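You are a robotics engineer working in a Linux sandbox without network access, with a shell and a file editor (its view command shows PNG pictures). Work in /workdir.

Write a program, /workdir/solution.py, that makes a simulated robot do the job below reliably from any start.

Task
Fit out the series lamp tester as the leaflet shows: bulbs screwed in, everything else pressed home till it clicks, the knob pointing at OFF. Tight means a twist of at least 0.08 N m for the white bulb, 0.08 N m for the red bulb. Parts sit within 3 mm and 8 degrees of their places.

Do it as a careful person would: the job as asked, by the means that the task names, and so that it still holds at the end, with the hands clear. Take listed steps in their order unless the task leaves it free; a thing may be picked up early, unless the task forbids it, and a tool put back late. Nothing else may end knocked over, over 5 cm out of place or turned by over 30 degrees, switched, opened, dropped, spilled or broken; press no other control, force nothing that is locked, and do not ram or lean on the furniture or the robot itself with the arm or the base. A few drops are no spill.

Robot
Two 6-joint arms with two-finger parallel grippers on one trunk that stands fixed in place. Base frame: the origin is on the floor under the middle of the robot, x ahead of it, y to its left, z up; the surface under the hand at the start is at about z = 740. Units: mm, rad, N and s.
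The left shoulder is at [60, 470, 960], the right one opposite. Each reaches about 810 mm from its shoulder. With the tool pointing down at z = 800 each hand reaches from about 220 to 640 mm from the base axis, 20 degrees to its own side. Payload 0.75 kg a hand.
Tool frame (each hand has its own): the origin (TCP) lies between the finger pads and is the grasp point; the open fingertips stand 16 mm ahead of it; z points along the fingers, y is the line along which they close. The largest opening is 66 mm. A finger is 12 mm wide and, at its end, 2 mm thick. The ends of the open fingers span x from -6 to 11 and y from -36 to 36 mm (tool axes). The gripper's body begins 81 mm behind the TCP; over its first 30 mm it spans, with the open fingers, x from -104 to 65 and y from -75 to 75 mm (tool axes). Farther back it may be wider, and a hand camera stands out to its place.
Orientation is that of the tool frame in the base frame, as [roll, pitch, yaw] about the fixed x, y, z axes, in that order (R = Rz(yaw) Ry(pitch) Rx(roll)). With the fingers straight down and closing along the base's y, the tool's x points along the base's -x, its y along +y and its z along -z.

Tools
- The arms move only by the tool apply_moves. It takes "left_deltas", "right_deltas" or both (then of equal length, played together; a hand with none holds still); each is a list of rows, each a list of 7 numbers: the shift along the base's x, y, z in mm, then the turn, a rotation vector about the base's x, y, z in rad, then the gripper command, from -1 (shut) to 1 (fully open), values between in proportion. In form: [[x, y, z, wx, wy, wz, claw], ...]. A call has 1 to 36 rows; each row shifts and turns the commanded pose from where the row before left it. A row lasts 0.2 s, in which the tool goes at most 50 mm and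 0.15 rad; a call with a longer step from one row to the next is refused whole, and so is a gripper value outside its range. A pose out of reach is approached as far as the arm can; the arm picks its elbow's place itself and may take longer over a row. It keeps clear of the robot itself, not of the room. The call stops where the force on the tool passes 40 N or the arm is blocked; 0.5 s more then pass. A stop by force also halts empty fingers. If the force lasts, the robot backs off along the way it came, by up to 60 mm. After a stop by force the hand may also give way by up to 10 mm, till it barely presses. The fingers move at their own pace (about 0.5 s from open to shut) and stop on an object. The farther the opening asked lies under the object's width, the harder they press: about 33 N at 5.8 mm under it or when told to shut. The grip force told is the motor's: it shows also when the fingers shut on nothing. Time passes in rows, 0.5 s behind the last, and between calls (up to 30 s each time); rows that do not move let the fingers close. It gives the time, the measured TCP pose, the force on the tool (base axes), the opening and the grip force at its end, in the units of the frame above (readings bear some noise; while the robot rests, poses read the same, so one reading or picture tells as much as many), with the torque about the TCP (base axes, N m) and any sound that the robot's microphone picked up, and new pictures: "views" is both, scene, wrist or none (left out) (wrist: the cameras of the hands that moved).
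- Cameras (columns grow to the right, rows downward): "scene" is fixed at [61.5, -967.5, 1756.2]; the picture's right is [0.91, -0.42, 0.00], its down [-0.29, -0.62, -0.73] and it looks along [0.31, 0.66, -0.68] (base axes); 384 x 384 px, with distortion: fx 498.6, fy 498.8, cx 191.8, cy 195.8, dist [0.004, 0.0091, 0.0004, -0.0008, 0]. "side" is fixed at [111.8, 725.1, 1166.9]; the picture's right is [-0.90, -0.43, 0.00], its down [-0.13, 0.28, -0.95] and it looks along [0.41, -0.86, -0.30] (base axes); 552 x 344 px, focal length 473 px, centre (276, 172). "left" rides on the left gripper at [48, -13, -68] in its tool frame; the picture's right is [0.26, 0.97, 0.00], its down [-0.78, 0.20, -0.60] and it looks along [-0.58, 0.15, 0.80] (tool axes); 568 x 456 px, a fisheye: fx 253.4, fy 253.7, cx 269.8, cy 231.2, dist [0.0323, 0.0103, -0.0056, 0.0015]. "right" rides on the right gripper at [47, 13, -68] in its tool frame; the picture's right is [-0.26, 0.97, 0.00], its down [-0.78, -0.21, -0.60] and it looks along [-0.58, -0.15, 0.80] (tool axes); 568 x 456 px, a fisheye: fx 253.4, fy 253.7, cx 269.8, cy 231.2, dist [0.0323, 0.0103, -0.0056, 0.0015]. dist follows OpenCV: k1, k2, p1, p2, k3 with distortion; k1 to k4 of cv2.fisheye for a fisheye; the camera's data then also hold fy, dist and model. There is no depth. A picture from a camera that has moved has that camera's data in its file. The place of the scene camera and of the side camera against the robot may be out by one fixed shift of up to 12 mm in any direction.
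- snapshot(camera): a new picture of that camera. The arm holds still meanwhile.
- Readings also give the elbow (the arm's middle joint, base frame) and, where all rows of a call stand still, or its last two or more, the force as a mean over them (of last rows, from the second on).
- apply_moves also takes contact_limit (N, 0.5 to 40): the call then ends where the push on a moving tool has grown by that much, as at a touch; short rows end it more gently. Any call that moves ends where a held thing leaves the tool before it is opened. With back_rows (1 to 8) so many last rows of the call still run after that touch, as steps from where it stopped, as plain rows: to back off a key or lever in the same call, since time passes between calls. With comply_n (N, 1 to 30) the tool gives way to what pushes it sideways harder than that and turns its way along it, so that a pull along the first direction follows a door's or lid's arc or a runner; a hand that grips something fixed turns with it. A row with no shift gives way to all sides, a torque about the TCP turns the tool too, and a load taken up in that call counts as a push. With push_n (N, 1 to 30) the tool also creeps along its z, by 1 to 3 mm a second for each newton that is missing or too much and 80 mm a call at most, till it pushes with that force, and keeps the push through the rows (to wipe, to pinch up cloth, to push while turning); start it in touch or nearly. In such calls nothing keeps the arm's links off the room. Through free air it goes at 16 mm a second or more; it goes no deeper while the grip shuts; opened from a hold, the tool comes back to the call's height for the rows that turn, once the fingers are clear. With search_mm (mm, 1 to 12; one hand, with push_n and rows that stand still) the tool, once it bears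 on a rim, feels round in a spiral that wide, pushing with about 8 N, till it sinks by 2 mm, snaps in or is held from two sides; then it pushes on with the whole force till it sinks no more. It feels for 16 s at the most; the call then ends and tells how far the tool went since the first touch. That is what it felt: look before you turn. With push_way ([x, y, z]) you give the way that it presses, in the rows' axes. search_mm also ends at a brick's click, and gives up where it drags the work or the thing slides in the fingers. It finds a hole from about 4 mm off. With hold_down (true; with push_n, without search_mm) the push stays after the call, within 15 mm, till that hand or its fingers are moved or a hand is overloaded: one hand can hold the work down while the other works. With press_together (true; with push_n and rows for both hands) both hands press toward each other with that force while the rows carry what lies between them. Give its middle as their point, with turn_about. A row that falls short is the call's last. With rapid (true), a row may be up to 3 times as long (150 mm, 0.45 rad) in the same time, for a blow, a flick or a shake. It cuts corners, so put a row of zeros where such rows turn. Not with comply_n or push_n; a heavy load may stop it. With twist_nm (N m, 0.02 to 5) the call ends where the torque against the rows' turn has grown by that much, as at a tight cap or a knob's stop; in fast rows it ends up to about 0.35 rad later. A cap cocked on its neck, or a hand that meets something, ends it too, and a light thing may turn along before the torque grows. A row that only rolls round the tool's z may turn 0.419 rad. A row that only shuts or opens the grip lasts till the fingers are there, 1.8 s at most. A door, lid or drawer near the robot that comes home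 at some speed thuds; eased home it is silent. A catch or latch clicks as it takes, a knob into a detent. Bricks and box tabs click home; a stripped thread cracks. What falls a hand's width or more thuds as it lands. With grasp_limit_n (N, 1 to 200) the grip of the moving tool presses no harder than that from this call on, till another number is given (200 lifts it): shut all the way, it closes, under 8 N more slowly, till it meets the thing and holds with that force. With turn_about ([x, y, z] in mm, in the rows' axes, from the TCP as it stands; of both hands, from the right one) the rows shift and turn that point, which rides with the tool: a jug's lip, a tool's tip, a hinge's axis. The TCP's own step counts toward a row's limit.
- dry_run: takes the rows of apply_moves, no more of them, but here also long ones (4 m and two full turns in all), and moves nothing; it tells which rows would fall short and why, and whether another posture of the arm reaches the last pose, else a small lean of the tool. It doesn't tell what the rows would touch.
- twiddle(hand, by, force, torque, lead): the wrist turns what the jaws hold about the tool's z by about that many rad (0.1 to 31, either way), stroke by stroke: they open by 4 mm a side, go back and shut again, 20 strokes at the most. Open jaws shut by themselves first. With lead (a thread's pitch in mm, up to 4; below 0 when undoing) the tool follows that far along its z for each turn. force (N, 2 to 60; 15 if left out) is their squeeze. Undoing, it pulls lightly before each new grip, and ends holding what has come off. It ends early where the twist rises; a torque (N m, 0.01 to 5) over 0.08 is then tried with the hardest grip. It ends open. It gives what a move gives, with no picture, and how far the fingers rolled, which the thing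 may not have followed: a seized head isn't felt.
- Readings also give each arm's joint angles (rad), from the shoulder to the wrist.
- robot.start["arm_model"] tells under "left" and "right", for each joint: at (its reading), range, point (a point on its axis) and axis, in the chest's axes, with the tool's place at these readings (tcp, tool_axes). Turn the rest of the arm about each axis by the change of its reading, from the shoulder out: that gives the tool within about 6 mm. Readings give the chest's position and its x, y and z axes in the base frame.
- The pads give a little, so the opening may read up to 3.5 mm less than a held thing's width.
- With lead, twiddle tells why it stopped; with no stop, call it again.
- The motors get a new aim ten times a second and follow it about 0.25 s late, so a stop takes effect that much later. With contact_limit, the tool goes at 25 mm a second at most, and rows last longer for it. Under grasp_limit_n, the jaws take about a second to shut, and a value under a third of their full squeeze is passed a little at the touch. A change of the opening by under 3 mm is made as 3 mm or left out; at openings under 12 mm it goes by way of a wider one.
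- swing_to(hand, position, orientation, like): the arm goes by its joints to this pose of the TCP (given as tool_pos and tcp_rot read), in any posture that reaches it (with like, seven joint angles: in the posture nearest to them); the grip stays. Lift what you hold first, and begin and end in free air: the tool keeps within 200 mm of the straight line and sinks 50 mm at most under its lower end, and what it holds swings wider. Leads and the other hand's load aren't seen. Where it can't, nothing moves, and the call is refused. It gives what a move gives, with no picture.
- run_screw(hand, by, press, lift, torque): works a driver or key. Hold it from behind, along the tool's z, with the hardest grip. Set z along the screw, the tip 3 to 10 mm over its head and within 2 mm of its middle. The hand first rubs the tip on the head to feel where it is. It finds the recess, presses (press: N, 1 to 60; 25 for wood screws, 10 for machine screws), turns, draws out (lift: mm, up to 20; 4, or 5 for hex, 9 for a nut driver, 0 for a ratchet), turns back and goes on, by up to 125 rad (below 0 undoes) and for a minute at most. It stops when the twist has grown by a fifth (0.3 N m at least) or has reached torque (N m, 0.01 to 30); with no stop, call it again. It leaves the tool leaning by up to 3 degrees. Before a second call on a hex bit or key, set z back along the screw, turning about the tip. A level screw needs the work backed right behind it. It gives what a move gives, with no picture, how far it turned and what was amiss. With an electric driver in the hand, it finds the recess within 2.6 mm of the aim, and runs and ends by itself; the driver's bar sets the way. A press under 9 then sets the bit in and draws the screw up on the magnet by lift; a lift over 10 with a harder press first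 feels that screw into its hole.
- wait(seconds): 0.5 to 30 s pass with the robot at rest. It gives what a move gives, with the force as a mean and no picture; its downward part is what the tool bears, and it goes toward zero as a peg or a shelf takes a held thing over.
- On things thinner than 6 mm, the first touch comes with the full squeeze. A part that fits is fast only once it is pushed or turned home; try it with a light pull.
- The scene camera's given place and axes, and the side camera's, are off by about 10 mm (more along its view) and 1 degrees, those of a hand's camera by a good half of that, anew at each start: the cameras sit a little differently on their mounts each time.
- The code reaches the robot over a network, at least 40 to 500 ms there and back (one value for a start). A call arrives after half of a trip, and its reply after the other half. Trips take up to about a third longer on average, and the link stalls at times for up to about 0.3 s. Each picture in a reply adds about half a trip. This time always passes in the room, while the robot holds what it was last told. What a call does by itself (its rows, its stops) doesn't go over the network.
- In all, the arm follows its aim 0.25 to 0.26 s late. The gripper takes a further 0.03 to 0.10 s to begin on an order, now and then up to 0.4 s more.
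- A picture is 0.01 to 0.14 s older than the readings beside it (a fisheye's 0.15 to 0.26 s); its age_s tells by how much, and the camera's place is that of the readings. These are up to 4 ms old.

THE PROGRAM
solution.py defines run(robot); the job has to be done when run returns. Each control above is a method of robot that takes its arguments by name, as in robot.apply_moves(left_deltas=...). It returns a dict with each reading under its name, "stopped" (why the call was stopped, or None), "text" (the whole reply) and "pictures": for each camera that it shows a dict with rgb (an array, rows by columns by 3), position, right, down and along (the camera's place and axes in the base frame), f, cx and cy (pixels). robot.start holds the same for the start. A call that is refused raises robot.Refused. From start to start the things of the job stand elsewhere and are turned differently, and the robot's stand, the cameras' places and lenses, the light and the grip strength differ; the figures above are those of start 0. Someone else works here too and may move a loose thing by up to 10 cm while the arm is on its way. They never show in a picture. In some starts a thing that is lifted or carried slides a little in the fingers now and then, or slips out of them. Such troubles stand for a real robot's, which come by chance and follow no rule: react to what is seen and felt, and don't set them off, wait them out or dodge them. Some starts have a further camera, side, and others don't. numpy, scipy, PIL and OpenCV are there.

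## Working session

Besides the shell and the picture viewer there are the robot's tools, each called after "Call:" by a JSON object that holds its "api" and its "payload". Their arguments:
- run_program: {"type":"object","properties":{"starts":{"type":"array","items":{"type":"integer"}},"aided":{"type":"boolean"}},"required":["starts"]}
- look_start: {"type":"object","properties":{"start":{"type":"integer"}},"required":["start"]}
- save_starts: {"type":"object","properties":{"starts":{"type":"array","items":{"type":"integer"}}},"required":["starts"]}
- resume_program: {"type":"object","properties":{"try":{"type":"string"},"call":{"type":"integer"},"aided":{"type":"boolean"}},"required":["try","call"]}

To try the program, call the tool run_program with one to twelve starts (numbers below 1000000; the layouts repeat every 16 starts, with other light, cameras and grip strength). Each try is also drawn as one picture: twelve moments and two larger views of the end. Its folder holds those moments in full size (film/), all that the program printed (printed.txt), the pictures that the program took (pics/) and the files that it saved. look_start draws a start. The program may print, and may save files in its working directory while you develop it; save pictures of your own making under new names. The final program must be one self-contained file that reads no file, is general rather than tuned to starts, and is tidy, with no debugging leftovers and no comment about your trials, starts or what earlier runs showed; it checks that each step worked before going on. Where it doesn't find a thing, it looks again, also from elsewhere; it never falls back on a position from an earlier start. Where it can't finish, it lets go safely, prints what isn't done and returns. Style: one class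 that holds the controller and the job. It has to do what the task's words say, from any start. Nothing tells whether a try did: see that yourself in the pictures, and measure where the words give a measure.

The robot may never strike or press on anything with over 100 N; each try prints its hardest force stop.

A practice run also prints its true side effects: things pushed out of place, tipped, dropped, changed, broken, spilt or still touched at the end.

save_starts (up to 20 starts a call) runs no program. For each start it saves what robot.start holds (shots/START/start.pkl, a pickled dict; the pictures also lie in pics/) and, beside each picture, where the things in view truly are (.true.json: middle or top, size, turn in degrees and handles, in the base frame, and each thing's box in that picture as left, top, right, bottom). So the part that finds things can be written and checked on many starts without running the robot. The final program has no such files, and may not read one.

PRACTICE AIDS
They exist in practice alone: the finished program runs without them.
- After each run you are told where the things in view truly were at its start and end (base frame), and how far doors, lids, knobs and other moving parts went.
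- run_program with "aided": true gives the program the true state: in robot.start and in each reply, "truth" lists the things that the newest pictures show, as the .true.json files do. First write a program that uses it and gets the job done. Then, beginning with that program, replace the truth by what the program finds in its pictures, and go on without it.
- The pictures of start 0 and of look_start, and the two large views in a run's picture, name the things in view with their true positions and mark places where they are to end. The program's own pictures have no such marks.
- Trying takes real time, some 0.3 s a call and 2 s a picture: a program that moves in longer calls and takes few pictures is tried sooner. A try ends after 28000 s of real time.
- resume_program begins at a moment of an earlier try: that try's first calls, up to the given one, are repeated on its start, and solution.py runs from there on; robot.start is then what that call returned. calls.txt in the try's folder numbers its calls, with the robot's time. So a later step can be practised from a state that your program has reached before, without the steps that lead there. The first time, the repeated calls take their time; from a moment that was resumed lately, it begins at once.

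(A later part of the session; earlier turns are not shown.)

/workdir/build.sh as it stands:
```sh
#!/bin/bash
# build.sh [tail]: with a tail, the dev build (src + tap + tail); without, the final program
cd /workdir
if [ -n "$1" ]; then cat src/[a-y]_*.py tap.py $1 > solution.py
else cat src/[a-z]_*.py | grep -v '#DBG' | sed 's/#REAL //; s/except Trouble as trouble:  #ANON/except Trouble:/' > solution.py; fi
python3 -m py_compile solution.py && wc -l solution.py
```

```bash
cd /workdir; cat src/n_know.py src/d_world.py
```

```text
    # ------------------------------------------------------------ getting to know the place

    def find_mount(self, arm):
        """Place the hand's camera by the fingers that it sees."""
        for lean, height in ((65, 390), (80, 430), (50, 390)):
            self.travel(arm, arm.chain.inverse(pose(pointing(0, np.radians(lean)), [540, 400 * arm.side, TABLE_HEIGHT + height])))
            shots = []
            for opening in (12, 36, 66):
                self.open_to(arm, opening)
                shots.append((self.picture(arm)[0], self.gap(arm)))
            mount, found = locate_mount(arm.lens, arm.mount, shots)
            if found > 0.3:
                arm.mount, arm.masks = mount, {}
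                return
        raise Trouble("the fingers were not made out")

    def find_bench(self, arm):
        """Find the tester from above and tie the arm to it."""
        for x, y in ((440, 80), (440, -20), (400, 220), (480, 120)):
            reach = pose(pointing(-0.5 * arm.side, 0.35, -0.5 * arm.side), [x, y * arm.side, TABLE_HEIGHT + 270])
            self.travel(arm, arm.chain.inverse(reach))
            rgb, reading = self.picture(arm)
            view = View(rgb, arm.lens, arm.chain.forward(reading) @ arm.mount, arm.fingers(self.gap(arm)), arm.gain)
            match, where = plan_view(view, self.bench, TABLE_HEIGHT)
            if match > 0.2:
                view.camera = inv(where) @ view.camera
                locate_camera(view, self.scenery(), self.landmarks, 15, 0.05)
                arm.gain = white_balance(view, self.scenery(), [])
                information, found = locate_camera(view, self.scenery(), self.landmarks, 5, 0.02)
                if found > 0.25:
                    arm.anchor(inv(where))
                    arm.learn(reading, view.camera, information)
                    return
        raise Trouble("the tester was not found")

    def calibrate(self, arm):
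        """Look at the tester with the wrist turned in many ways."""
        seen = [self.posture(arm)]
        for k in range(6):
            q = self.viewpoints(arm, np.array([-20, 40 * arm.side, PLATE]), (250, 210)[k % 2])[0]
            if len(q):
                novelty = np.linalg.norm((q[:, None] - np.array(seen)) * [3, 2, 2, 1, 1.5, 0.5], axis=-1).min(1)
                seen.append(q[(np.minimum(novelty, 1.0 + 0.2 * k) - 0.15 * np.abs(q - seen[-1]) @ EFFORT).argmax()])
                self.travel(arm, seen[-1])
                self.snap(arm)

    def get_ready(self):
        """Tie both arms to the bench."""
        self.park(self.right)
        for arm in self.arms:
            self.space, self.heaps = Space(), Heaps(np.zeros_like(Heaps.X))
            self.find_mount(arm)
            self.find_bench(arm)
            if arm is self.left:
                self.fixed.add(Space.patches(self.bench, np.eye(4)) + Space.patches(PLATFORM, arm.frames(arm.state)[0]))
            self.space, self.heaps = self.fixed, Heaps.unseen()
            self.calibrate(arm)
            if arm is self.left:
                self.park(arm)

    # ------------------------------------------------------------ finding the parts

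    def nearer_arms(self, point):
        return sorted(self.arms, key=lambda arm: np.linalg.norm(apply(arm.frames(arm.state)[0], arm.chain.shoulder) - point))

    def clues(self, view, without=None):
        clues = Clues(view, self.bench)
        for part in self.parts:
            if part is not without:
                clues.explain(part)
        return clues

    def missing(self):
        known = [part.kind for part in self.parts]
        return [kind for kind in self.kinds.values() for _ in kind.sockets[known.count(kind):]]

    def take_in(self, clues, area):
        """Add the missing parts that the views surely show; gives the doubtful sightings."""
        parts, doubtful = find_parts(clues, self.missing(), area, self.scenery(), self.fixed)
        self.parts += parts
        return doubtful

    def follow_up(self, doubtful):
        """Look closely at the likeliest doubtful sightings of parts that are still missing."""
        mirages = []
        for part in doubtful:
            if len(mirages) < 4 and part.kind in self.missing() and not any(part.overlaps(other) for other in self.parts + mirages):
                self.parts.append(part)
                if not self.inspect(part):
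                    mirages.append(part)
        self.refresh()

    def survey(self):
        """Look over the whole table, each time from other places, for the loose parts and for what else is in the way."""
        views, stray = [], 45 * min(self.surveys, 1) * rot_z(2.4 * self.surveys) @ EX
        for arm in sorted(self.arms, key=lambda arm: arm is not self.active):
            for x, y, count in ((-20, 60, 1 + (self.surveys > 0)), (-185, 100, 2), (-130, 320, 2), (90, 300, 2)):
                views += self.look_round(arm, stray + (x, y * arm.side, 20), 290, count)
        self.surveys += 1
        self.parts = [part for part in self.parts if part.socket is not None or part.inspected and self.shown(part, views)]
        clues = [self.clues(view) for view in views]
        doubtful = self.take_in(clues, ((-300, 260), (-520, 520)))
        self.heaps = Heaps.carved(clues)
        if self.missing():
            self.follow_up(doubtful)
            self.heaps = Heaps.carved([self.clues(view) for view in views])
        self.refresh()

    def shown(self, part, views, least=0.1):
        return resemblance(views, part.kind, part.pose[None], self.scenery(part))[0] > least

    def search(self, place):
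        """Look about a place for the parts that are missing."""
        self.refresh()
        views = self.look_round(self.nearer_arms(place)[0], place, 290, 3)
        self.follow_up(self.take_in([self.clues(view) for view in views], [(middle - 150, middle + 150) for middle in place[:2]]))

    def inspect(self, part):
        """Look at a loose part from close by, and put right its pose and its kind; tells whether there is a part."""
        self.refresh()
        arm, others, least = self.nearer_arms(part.middle)[0], self.scenery(part), 0.1 / np.sqrt(self.surveys)
        rivals = [kind for kind in self.kinds.values() if kind.paint == part.kind.paint and self.open_sockets(kind)]
        views, clues, guesses, telling, last, found = [], [], [part.pose], [], np.inf, None
        for count in range(1, 6):
            view = self.look(arm, part.middle, 170, views, 1.0, telling) or self.look(arm, part.middle, 240, views, 1.0, telling)
            if view is None:
                break
            views.append(view)
            clues.append(self.clues(view, part))
            sightings = [(kind, *size_up(clues, kind, part.middle, others, self.fixed, guesses, 16)) for kind in rivals]
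            kind, T, sure = max(sightings, key=score_of)
            if T is not None:
                T = true_twin(views, kind, T, others)
                ends, guesses, telling = apply(T, np.outer((kind.foot, kind.top), EZ)), [part.pose, T], telling_ways(views, kind, T, others)
                log(self, "inspected", [(k.name, round(float(s), 2)) for k, _, s in sightings], "?" * len(telling), wrong(self, kind, T))  #DBG
                steady = sure > (least if count > 3 else 0.2) and np.abs(ends - last).max() < 2.5
                if sure > 0.38 or steady and (self.surveys > 2 or shows_prongs(views, kind, T, others)):
                    found = kind, T
                    if not telling:
                        break
                last = ends
            if count > 3 and sure < least:
                break
        if found is None:
            self.parts.remove(part)
            return False
        part.kind, part.inspected = found[0], True
        part.put(aimed(views, part.kind, true_twin(views, *found, others)))
        return True

    def open_sockets(self, kind):
        return [socket for socket in kind.sockets if not any(part.socket is socket for part in self.parts)]

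    def choose(self, kind, socket):
        """The handiest loose part for a socket, freshly seen."""
        for _ in range(6):
            loose = [part for part in self.parts if part.kind is kind and part.socket is None]
            if not loose:
                self.survey()
                continue
            standing = [part for part in loose if np.linalg.norm(part.middle - socket[:3, 3]) < 20]
            part = (standing + loose)[0] if standing or len(loose) == 1 else min(loose, key=lambda part: self.plan(part, socket).cost)
            if not self.inspect(part):
                self.search(part.middle)
            elif part.kind is kind:
                return part
        raise Trouble("it was not found")


# ---------------------------------------------------------------- the things of the job

(CREAM, CHINA, STEEL, GREY, BLACK, BAKELITE, SLOT, WOOD, BOARD, TABLE, MAT, RED, ORANGE, SHELL, BRASS, YELLOW,
 GREEN, BLUE, ZINC, SHEEN) = range(20)
# Per paint: hue (two log ratios), the way in which it varies most, its spread along and across that, its log brightness.
PAINTS = np.array([
    [0.05, -0.18, -0.82, 0.025, 0.018, 4.97, 5.50], [0.03, -0.11, -0.92, 0.039, 0.018, 4.85, 5.56],
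    [0.03, -0.09, -0.92, 0.050, 0.019, 4.44, 5.44], [0.08, -0.18, -1.35, 0.038, 0.021, 4.41, 5.02],
    [0.05, -0.14, -1.18, 0.189, 0.067, 3.26, 4.49], [0.045, -0.075, -0.9, 0.040, 0.022, 3.25, 4.9],
    [0.37, -0.36, -1.17, 0.164, 0.087, 2.63, 3.79], [0.32, -0.36, -1.06, 0.072, 0.025, 3.35, 4.67],
    [0.18, -0.35, -1.10, 0.036, 0.022, 4.19, 5.04], [0.18, -0.23, -1.00, 0.040, 0.019, 3.75, 4.97],
    [-0.17, -0.20, -0.16, 0.022, 0.021, 4.20, 4.80], [1.05, -0.22, -0.11, 0.298, 0.065, 3.70, 5.00],
    [0.55, -1.26, -1.48, 0.319, 0.065, 3.81, 4.92], [0.45, -1.00, -1.44, 0.456, 0.075, 3.47, 4.48],
    [0.30, -0.86, -1.37, 0.112, 0.028, 3.86, 4.84], [0.21, -1.09, -1.53, 0.269, 0.030, 3.76, 5.18],
    [-0.46, -0.50, 0.71, 0.086, 0.032, 3.94, 5.08], [-0.37, 0.29, -0.43, 0.085, 0.024, 3.96, 5.17],
    [0.04, -0.10, -0.92, 0.050, 0.019, 4.20, 4.95], [0.0, -0.11, 0.0, 0.150, 0.120, 5.15, 5.60]], np.float32)
WARMER_IN_SHADE = np.float32(np.isin(np.arange(len(PAINTS)), (BAKELITE, WOOD)) * 0.12)
BOARD_TOP, PLATE = 9.0, 48.8
LAMPS = {"red bulb": (52.0, 40.0), "white bulb": (52.0, 115.0)}
CUPS = {"green capacitor": (-45.0, 20.0, 17.5, GREEN), "blue capacitor": (-45.0, 75.0, 15.0, BLUE),
        "yellow capacitor": (-45.0, 125.0, 12.5, YELLOW)}
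JACKS = [(-12.0, -45.0), (-47.0, -45.0), (-82.0, -45.0)]
FUSE_BASES = [(50.0, -45.0), (50.0, -115.0)]
NEON, SHAFT = (4.0, -3.0), (-55.0, -118.0)
BULB_RINGS = [(75.0, 225.0), (75.0, 305.0)]
LINK_HOLDERS = [(-10.0, -225.0), (-55.0, -225.0), (-100.0, -225.0)]
FUSE_HOLDERS = [(70.0, -225.0), (70.0, -300.0)]


def tester():
    """The empty tester. It sets the bench's frame: the origin on the table under its middle, x away from its front."""
    z = PLATE
    pieces = [Box(0, 0, BOARD_TOP, z - 0.4, 210, 330, WOOD), Box(0, 0, z - 0.4, z, 200, 320, CREAM)]
    for (x, y), ring in zip(LAMPS.values(), (RED, GREY)):
        pieces += [Round(x, y, z, z + 0.1, 33.5, ring), Round(x, y, z, z + 2.5, 28.7, CHINA),
                   Round(x, y, z + 2.5, z + 25, 20.8, CHINA, bore=(12.9, 20, SHELL, SHELL))]
    for x, y, r, paint in CUPS.values():
        pieces += [Round(x, y, z, z + 0.1, r + 7.5, paint),
                   Round(x, y, z, z + 13, r + 2.9, BLACK, bore=(r + 0.6, 12.8, BLACK, paint))]
    for x, y in JACKS:
        for side in (-9.5, 9.5):
            pieces += [Round(x, y + side, z, z + 15, 6.2, RED), Box(x, y + side, z + 15, z + 15.05, 4.3, 4.3, SLOT)]
    for x, y in FUSE_BASES:
        pieces += [Box(x, y, z, z + 15.6, 66, 32, CHINA)]
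        pieces += [Box(x + side, y, z + 15.6, z + 15.65, 11, 3.1, SLOT) for side in (-18, 18)]
    pieces += [Round(*NEON, z, z + 2.4, 10.4, GREY), Round(*NEON, z + 2.4, z + 9.5, 4.3, STEEL),
               Round(*SHAFT, z, z + 2.1, 8, BRASS), Round(*SHAFT, z + 2.1, z + 14.4, 2.9, STEEL)]
    return Solid(pieces)


def job_board():
    """The board on which the tester stands, with its holders for the loose parts."""
    z = BOARD_TOP
    pieces = [Box(0, 0, 0, z, 250, 720, BOARD)]
    pieces += [Round(x, y, z, z + 17, 21.2, WOOD, bore=(15.2, 16.9, WOOD, WOOD)) for x, y in BULB_RINGS]
    pieces += [Round(x, y, z, z + 3.5, r + 5.5, WOOD, bore=(r + 0.5, 3.4, WOOD, BOARD))
               for x, y, r in ((-75, 215, 12.5), (-20, 265, 15), (-75, 315, 17.5))]
    for x, y in LINK_HOLDERS:
        slots = [Box(x, y + side, z + 15, z + 15.05, 5.8, 5.8, SLOT) for side in (-9.5, 9.5)]
        pieces += [Box(x, y, z, z + 15, 18, 38, WOOD, slots=slots), *slots]
    for x, y in FUSE_HOLDERS:
        slots = [Box(x + side, y, z + 13, z + 13.05, 12.8, 5.8, SLOT) for side in (-18, 18)]
        pieces += [Box(x, y, z, z + 13, 60, 26, WOOD, slots=slots), *slots]
    pieces += [Round(x, -305, z, z + 8, 2.0, STEEL) for x in (-25, -90)]
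    return Solid(pieces)


class Mark(NamedTuple):
    """Points on an end face. A mix of their tones, less that of any points beside them, passes `least`, and plainly so by `plain`."""

    points: np.ndarray
    beside: np.ndarray
    mix: tuple
    least: float
    plain: float


class Kind:
    """A sort of part. Its own frame has z up as it is fitted, and the origin in the middle of its main piece.

    spins: in how many turns about z it looks the same.  sockets: its fitted poses.  sink: how far it goes into them.
    pinches: (the axis that the jaws close along, the points that they may hold).  stands: what may be up when it is set down.
    twins: turns that lay the main piece on itself but give the part another look.  mark: tells twins apart, unless prongs do.
    holders: its places on the board.  thread: how far it is screwed down from where it stands in its socket."""

    def __init__(self, name, pieces, spins, sockets, sink, pinches, stands, twins, mark=None, holders=(), thread=0.0):
        self.name, self.solid, self.paint, self.sink, self.mark, self.thread = name, Solid(pieces), pieces[0].paint, sink, mark, thread
        self.spins, self.twins, self.pinches = pose(rot_z(around(spins))), pose(np.array(twins)), pinches
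        self.sockets, self.holders = ([at(*place) for place in places] for places in (sockets, holders))
        self.telling = EZ * (np.sign(mark.points[0, 2]) if mark else -1)
        self.round, self.turnable = not isinstance(pieces[0], Box), spins == 1
        self.rests = np.array([frame(up, EX).T for up in ([EX, EZ, -EZ] if self.round else [EX, EY, EZ, -EZ])])
        self.skin = self.solid.skin(4.0)
        self.skin = self.skin[self.solid.distance(self.skin) > -0.5]
        self.foot, self.top, self.size = self.skin[:, 2].min(), self.skin[:, 2].max(), np.linalg.norm(self.skin, axis=1).max()
        self.stands = [pose(frame(up, EY).T, -(self.skin @ unit(up)).min() * EZ) for up in stands]
        bulk = [piece for piece in pieces if piece.distance(piece.centre) < -0.7]
        points = [piece.skin(1.5) for piece in bulk]
        paints, points = np.repeat([piece.paint for piece in bulk], list(map(len, points))), np.concatenate(points)
        chosen = np.random.default_rng(0).permutation(np.flatnonzero(self.solid.distance(points) > -0.3))[:160]
        points, self.dot_paints = points[chosen], paints[chosen]
        self.normals = np.float32(unit(np.stack([self.solid.distance(points + e) - self.solid.distance(points - e) for e in np.eye(3)], 1)))
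        self.dots = np.float32(np.c_[points - 0.3 * self.normals, np.ones(len(points))])


def kinds():
    """The parts, in the leaflet's order."""
    def grid(x=(0,), y=(0,), z=(0,)):
        return np.stack(combinations(x, y, z), 1)

    ends = [np.eye(3), rot_x(np.pi)]
    red = (2 / 3, -1 / 3, 1)
    pointer = np.linspace([4, 0, 9.1], [13, 0, 9.1], 8)
    beside = np.concatenate([pointer @ rot_z(a) for a in (-0.9, -0.6, 0.6, 0.9)])
    made = [
        Kind("lens", [Round(0, 0, -6.7, 6.7, 9, ORANGE), Round(0, 0, 6.7, 9.9, 9, ORANGE, 5.5)],
             spins=24, sockets=[(*NEON, PLATE + 9.1)], sink=7.1, pinches=[(EY, grid(z=(0, 3))), (EZ, grid(z=(1.6,)))],
             stands=[EZ, EX], twins=ends,
             mark=Mark(circle(7, -6.7, 2), circle(2.5, -6.7, 1), red, 0.07, 0.08)),
        Kind("knob", [Round(0, 0, -8.9, 8.9, 16, BAKELITE, 15.4), Box(8.2, 0, 8.9, 9.3, 12.5, 2.8, STEEL)],
             spins=1, sockets=[(*SHAFT, PLATE + 11.2)], sink=12.1,
             pinches=[(R @ EY, grid(z=(1,))) for R in rot_z(around(24)[:12])] + [(EZ, grid())],
             stands=[EZ, EX], twins=[end @ spin for end in ends for spin in rot_z(around(72))],
             mark=Mark(pointer, beside, red, 0.15, 0.25)),
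        Kind("link", [Box(0, 0, -11.85, 11.85, 12.7, 32.7, BAKELITE, 2.4)] + [Round(0, y, -25.5, -11.85, 1.7, STEEL) for y in (-9.5, 9.5)],
             spins=2, sockets=[(x, y, PLATE + 27) for x, y in JACKS], sink=14.0,
             pinches=[(EY, grid(x=(-2, 2), z=(-2, 4))), (EX, grid(y=(-7, 0, 7), z=(0, 4))), (EZ, grid(x=(-2, 2), y=(-2, 0, 2)))],
             stands=[EX, EY, -EZ], twins=ends,
             holders=[(x, y, BOARD_TOP + 27) for x, y in LINK_HOLDERS]),
        Kind("fuse", [Box(0, 0, -11, 11, 55.9, 21.8, CHINA, 2.6)] + [Box(x, 0, -22.8, -11, 9.9, 1.6, BRASS) for x in (-18, 18)],
             spins=2, sockets=[(x, y, PLATE + 26.6) for x, y in FUSE_BASES], sink=12.0,
             pinches=[(EY, grid(x=(-22, -11, 0, 11, 22), z=(0, 5))), (EX, grid(z=(0, 3))), (EZ, grid(y=(-3, 0, 3)))],
             stands=[EX, EY, -EZ], twins=rot_x(around(4)), holders=[(x, y, BOARD_TOP + 24) for x, y in FUSE_HOLDERS])]
    for name, (x, y, r, paint) in CUPS.items():
        hue = PAINTS[paint, :2]
        black_top = Mark(circle(r - 6, 25.3, 3), np.zeros((0, 3)), (*-hue / (hue @ hue), 0), -0.55, 0.06)
        made.append(Kind(name, [Round(0, 0, -25.3, 24.5, r, paint), Round(0, 0, 24.5, 25.3, r, paint, r - 0.8),
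                                Round(0, 0, 25.3, 25.35, r - 2, BAKELITE)],
                         spins=24, sockets=[(x, y, PLATE + 25.5)], sink=12.8, pinches=[(EY, grid(z=(-10, 0, 8, 16))), (EZ, grid())],
                         stands=[EZ, EX], twins=ends, mark=black_top))
    for (name, place), paint in zip(LAMPS.items(), (RED, CHINA)):
        made.append(Kind(name, [Ball(0, 22.5, paint), Round(0, 0, -26.9, -11.3, 12.8, paint, 18), Round(0, 0, -46.2, -26.9, 12.8, ZINC),
                                Round(0, 0, -51.5, -46.2, 5.7, ZINC, 12.8)],
                         spins=24, sockets=[(*place, PLATE + 67)], sink=9.0, pinches=[(R @ EY, grid()) for R in rot_x([0, 0.35, 0.7])],
                         stands=[(0.978, 0, 0.208)], twins=ends[:1], holders=[(x, y, BOARD_TOP + 51.5) for x, y in BULB_RINGS],
                         thread=10.7))
    return {kind.name: kind for kind in made}
```

```bash
cd /workdir; sed -n '84,140p' runs/038_start91/log.txt | cut -c1-170; sed -n '1,33p' runs/038_start91/log.txt | cut -c1-170
```

```text
== link [-47. -45.] MB 296 cpu 44
#250 t530 inspected [('link', 0.44)]  (err [-0. -0.  1.] tilt 91/90) | F [-2.2 -3.1  0.8] 65.9  
#250 t530 plan link 2.95 right [ 0.22  0.13 -0.97]  [False, False] | F [-2.2 -3.1  0.8] 65.9  
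#253 t542 before the grip [ 0.22 -0.06  0.13  0.   -0.   -0.01] 0.46 0.86 0.59 | F [-0.9 -0.   1.3] 37.1  
#261 t553 at the grip [ 9.33 13.04 30.78] 0.07 | F [1.8 0.8 1.5] 37.1 stopped in row 2 (right hand): the force on the tool passed its limit  
#261 t553 TROUBLE the fingers did not get round it | F [1.8 0.8 1.5] 37.1 stopped in row 2 (right hand): the force on the tool passed its limit  
#266 t564 inspected [('link', 0.6)]  (err [-0. -0.  1.] tilt 93/90) | F [0.7 0.4 1.5] 65.9  
#266 t564 plan link 3.04 right [ 0.21  0.15 -0.97]  [False, False] | F [0.7 0.4 1.5] 65.9  
#268 t571 before the grip [ 0.22 -0.02  0.05  0.    0.   -0.  ] 0.48 0.88 0.60 | F [-3.2 -2.   1.1] 37.1  
#270 t574 at the grip [ 0.93 -0.47  0.49] 0.00 | F [1.  0.4 1.1] 37.1  
#271 t576 gap 23.00 24 | F [ 0.  -0.9  2.6] 23.0  
#273 t578 in hand [-1.21  0.68  0.3  -0.02 -0.02  0.03] 0.60 (err [-1. -1. -0.] tilt 92/90) | F [ 0.   0.2 -2.5] 23.0  
#276 t588 in hand [ 0.35 -0.16 -0.52 -0.    0.    0.  ] 0.39 (err [-0. -0. -1.] tilt 89/87) | F [-0.4 -1.   0.7] 23.0  
#278 t592 set down [-190.    -75.      6.35] [1.54 0.64 0.44] | F [-0.3 -1.   3.7] 23.0  
#286 t614 inspected [('link', 0.51)]  (err [-1.  0.  0.] tilt 89/90) | F [-6.4  6.   0.3] 65.9  
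#286 t614 plan link 1.53 left [-0.23 -0.1  -0.97]  [True] | F [-6.4  6.   0.3] 65.9  
#288 t618 before the grip [ 0.11  0.    0.07  0.   -0.    0.01] 0.63 0.80 0.49 | F [ 5.  -6.  -1.5] 46.0  
#293 t626 at the grip [-0.38 -0.84  0.84] 0.00 | F [-4.4  4.8  1.4] 46.0  
#294 t627 gap 32.00 33 | F [-3.7  4.2  1.1] 32.0  
#296 t629 in hand [ 0.35 -1.11 -0.19 -0.    0.03 -0.01] 0.53 (err [ 0. -0. -1.] tilt 91/90) | F [ 0.   0.2 -2.2] 32.0  
#298 t635 in hand [ 0.33  0.03  0.34 -0.    0.    0.  ] 0.37 (err [ 0.  0. -0.] tilt 1/2) | F [ 0.3 -0.4  1.1] 32.0  
#300 t637 in hand [-0.14  0.26  0.11 -0.    0.02  0.01] 0.40 (err [-0.  1. -0.] tilt 2/1) | F [-2.2  3.6  2.4] 32.0  
#302 t640 touch [ 0.55  0.64 11.23] | F [-0.4  2.7  2.8] 32.0  
#303 t642 push 7 3 [ 0.25 -0.23  1.73] 0.01 | F [-1.1  3.   6. ] 32.0  
#304 t643 push 11 7.20 [ 0.35 -0.1   1.73] 0.01 | F [-1.1  3.1 10.9] 32.0  
#305 t645 push 15 11.70 [ 0.71 -0.29  1.59] 0.01 | F [-1.6  3.  16.6] 32.0  
#306 t646 eased [ 1.19 -0.23  1.93] | F [ 0.1  0.9 -0.2] 32.0  
#308 t649 press with left [ 0.09 -0.33 -0.94] 0.01 3.00 | F [ 1.8 -3.9 -3.4] 56.9  
#312 t658 tip on [ 0.91 -0.21  1.74] 0.01 lean [-0.23 -0.7   0.  ] | F [ 2.9 -2.2  3.2] 0.0  
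#313 t660 push 10 6 [ 0.42 -0.69  1.63] 0.00 | F [-3.   2.6  7.7] 0.0  
#314 t661 push 14 12.00 [ 0.55 -0.62  1.33] 0.01 | F [-2.7  2.4 15.3] 0.0  
#315 t663 push 18 14.90 [ 0.73 -0.15  0.24] 0.01 | F [ 2.2 -1.2 18.2] 0.0  snap
#321 t672 confirm [ 0.16 -0.12  0.63  0.55 -0.66 -0.39] 0.54 0.71 (err [ 0. -0. -0.] tilt 1/0) | F [ 0.3  0.1 -1.3] 65.9  
checkpoint 321
== link [-82. -45.] MB 296 cpu 64
#326 t688 inspected [('link', 0.74)]  (err [-0. -1. -0.] tilt 92/90) | F [-2.1 -0.3  0.9] 65.9  
#326 t688 plan link 4.14 right [ 0.64 -0.27 -0.72] skew [False, False] | F [-2.1 -0.3  0.9] 65.9  
#328 t698 before the grip [ 0.13  0.02 -0.25 -0.   -0.   -0.  ] 0.53 0.75 0.46 | F [0.4 0.2 1.3] 46.0  
#330 t701 at the grip [0.05 1.   0.09] 0.01 | F [-4.9 -3.2  2.5] 46.0  
#331 t703 gap 38.60 33 | F [-2.9 -2.4  1.8] 38.6  
#332 t704 TROUBLE the fingers did not close on it | F [-3.1 -2.4  1.7] 51.9  
#337 t714 inspected [('link', 0.72)]  (err [-1.  0.  0.] tilt 91/90) | F [-6.1 -1.5  0.4] 65.5  
#337 t714 plan link 3.96 right [ 0.66 -0.28 -0.69] skew [False, False] | F [-6.1 -1.5  0.4] 65.5  
#339 t723 before the grip [ 0.11 -0.17 -0.48  0.01  0.01  0.01] 0.52 0.68 0.46 | F [0.6 0.4 1.2] 45.6  
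#341 t726 at the grip [-0.77 -0.61 -0.39] 0.00 | F [-5.1 -3.   2.5] 45.6  
#342 t728 gap 38.20 33 | F [-4.7 -2.8  2.4] 38.2  
#343 t729 TROUBLE the fingers did not close on it | F [-5.  -2.9  2.2] 51.5  
#348 t739 inspected [('link', 0.64)]  (err [-0.  0. -0.] tilt 92/90) | F [-7.  -1.4  0.6] 65.9  
#348 t739 plan link 4.46 right [ 0.24  0.46 -0.85] skew [False, False] | F [-7.  -1.4  0.6] 65.9  
#350 t744 before the grip [-0.11  0.27 -0.21 -0.   -0.    0.  ] 0.60 0.84 0.67 | F [-6.5 -2.   1.1] 37.1  
#356 t752 at the grip [ 1.27 -1.69  1.61] 0.00 | F [-5.8 -4.4  8.6] 37.1  
#357 t753 gap 25.70 24 | F [-6.7 -4.7  9.8] 25.7  
#359 t755 in hand [ 0.85 -0.83 -0.76 -0.    0.06 -0.01] 0.60 (err [ 1.  1. -2.] tilt 89/89) | F [ 1.5  0.4 -2.6] 23.0  
#361 t760 in hand [ 1.33  0.49  3.66  0.   -0.08  0.  ] 0.44 (err [-2.  3. -3.] tilt 91/91) | F [-2.4 -2.2  0.9] 23.0  
#363 t764 set down [-190.    -75.      6.35] [ 2.2  -0.27 -0.63] | F [-0.6 -1.   1.6] 23.0  
#371 t784 inspected [('link', 0.52)]  (err [-1. -0.  0.] tilt 89/90) | F [-6.1  5.7  0.6] 65.9  
#371 t784 plan link 1.54 left [ 0.    0.03 -1.  ]  [True] | F [-6.1  5.7  0.6] 65.9  
checkpoint 74
== lens [ 4. -3.] MB 284 cpu 19
#79 t172 inspected [('lens', 0.68)]  (err [-0.  0. -0.] tilt 1/0) | F [-8.7 -1.9  0.2] 65.9  
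#79 t172 plan lens 2.74 right [ 0.03  0.27 -0.96]  [False, False] | F [-8.7 -1.9  0.2] 65.9  
#81 t178 before the grip [ 0.09 -0.18  0.26 -0.    0.   -0.  ] 0.59 0.89 0.33 | F [-4.1 -0.9  1. ] 30.8  
#84 t182 at the grip [ 0.94 -0.47  1.32] 0.00 | F [-7.4 -2.   1.2] 30.8  
#85 t183 gap 16.80 18 | F [-1.2 -0.6  1.5] 16.8  
#87 t185 in hand [-0.01 -0.69 -0.54 -0.    0.    0.  ] 0.32 (err [-2.  0. -1.] tilt 0/0) | F [ 2.  -0.  -2.2] 16.8  
#89 t190 in hand [ 0.2  -0.06  0.04 -0.    0.    0.  ] 0.39 (err [ 1.  2. -0.] tilt 0/0) | F [-0.2 -0.7  1.1] 16.8  
#91 t194 set down [-190.   -75.     6.7] [-0.26 -0.81  0.53] | F [-3.1 -5.6  6.1] 16.8  
#99 t213 inspected [('lens', 0.73)]  (err [ 0. -0.  0.] tilt 1/0) | F [-5.9  6.1  0.1] 65.9  
#99 t213 plan lens 1.23 left [ 0.   -0.52 -0.86]  [True] | F [-5.9  6.1  0.1] 65.9  
#101 t216 before the grip [ 0.  0. -0. -0.  0. -0.] 0.00 -0.99 0.51 | F [ 3.  -3.8 -2.4] 30.8  
#101 t216 TROUBLE it is no longer where it was | F [ 3.  -3.8 -2.4] 30.8  
#105 t224 inspected [('lens', 0.0)] ? (err [36. 60.  0.] tilt 2/0) | F [ 2.5 -2.4 -2.8] 65.9  
#107 t228 inspected [('lens', 0.0)]  (err [36. 61.  0.] tilt 2/0) | F [-6.   5.8  0.2] 65.9  
#109 t232 inspected [('lens', 0.0)]  (err [36. 61.  0.] tilt 2/0) | F [ 3.3 -8.  -1.6] 65.9  
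#120 t258 inspected [('lens', 1.17)]  (err [-1. -1.  1.] tilt 1/0) | F [-2.6 -6.4  0.6] 65.9  
#120 t258 plan lens 1.23 left [-0.26 -0.42 -0.87]  [True] | F [-2.6 -6.4  0.6] 65.9  
#123 t269 before the grip [ 0.76  0.05 -0.41  0.    0.    0.  ] 0.70 0.67 0.49 | F [-4.1  5.   0.6] 30.8  
#125 t273 at the grip [ 0.68 -0.55  1.21] 0.01 | F [ 0.3 -1.3  1.4] 30.8  
#126 t274 gap 16.80 18 | F [-2.6  2.8  2.6] 16.8  
#128 t276 in hand [ 0.48 -0.58  0.28  0.   -0.03 -0.  ] 0.48 (err [-0. -1. -0.] tilt 1/0) | F [ 0.  -0.3 -2.6] 16.8  
#130 t280 in hand [ 0.21 -0.07 -0.59 -0.   -0.    0.  ] 0.42 (err [-0.  0. -0.] tilt 0/1) | F [-3.2  2.   0.9] 16.8  
#132 t282 in hand [ 0.02 -0.06 -0.09  0.   -0.   -0.  ] 0.36 (err [ 0. -0. -0.] tilt 1/1) | F [0.2 0.1 1.4] 16.8  
#133 t284 touch [0.11 0.1  4.11] | F [-0.3  0.7  1.5] 16.8  
#134 t285 push 7 3 [ 0.43 -0.4   1.92] 0.00 | F [0.4 0.2 5.2] 16.8  
#135 t287 push 11 7.10 [ 0.45 -0.53  1.83] 0.01 | F [-2.   1.9 11.1] 16.8  
#136 t288 push 15 12.20 [ 0.3  -0.1   0.71] 0.00 | F [-1.9  2.7 16.6] 16.8  snap
#137 t290 eased [ 0.39 -0.25  0.61] | F [ 0.5 -1.4 -1.3] 16.8  
#143 t299 confirm [-0.02 -0.07  0.66  0.51 -0.38  0.  ] 0.50 0.71 (err [-0. -0. -1.] tilt 1/0) | F [ 6.8 -6.4 -0.3] 65.9  
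checkpoint 143
== knob [ -55. -118.] MB 284 cpu 25
```

```bash
cd /workdir; ./build.sh full.py; cat full.py; cat lg.sh; du -sh runs; df -h /workdir | tail -1
```

```text
2482 solution.py
def run(robot):
    with open('log.txt','w',buffering=1) as f:
        out,sys.stdout=sys.stdout,f
        job=Job(Tap(robot)); guarded(job); sys.stdout=out
    print(*[l[:110] for l in open('log.txt') if any(w in l for w in ('TROUBLE','Not done','Error','DONE','INCOMPL'))][-6:],sep='')
#!/bin/bash
# lg.sh run from to [exclude]: log lines between call numbers
awk -v a=$2 -v b=$3 '/^#/{n=substr($1,2)+0} n>=a&&n<=b' runs/$1/log.txt | grep -vE "${4:-^checkpoint}" | sed -E 's/np.float64//g; s/ +/ /g; s/\[ /[/g; s/ \]/]/g; s/capacitor/cap/g; s/ t[0-9]+ / /; s/stopped in row.*/STOP/' | cut -c1-${5:-170}
16G	runs
/dev/vda        252G   18G   64G  23% /
```

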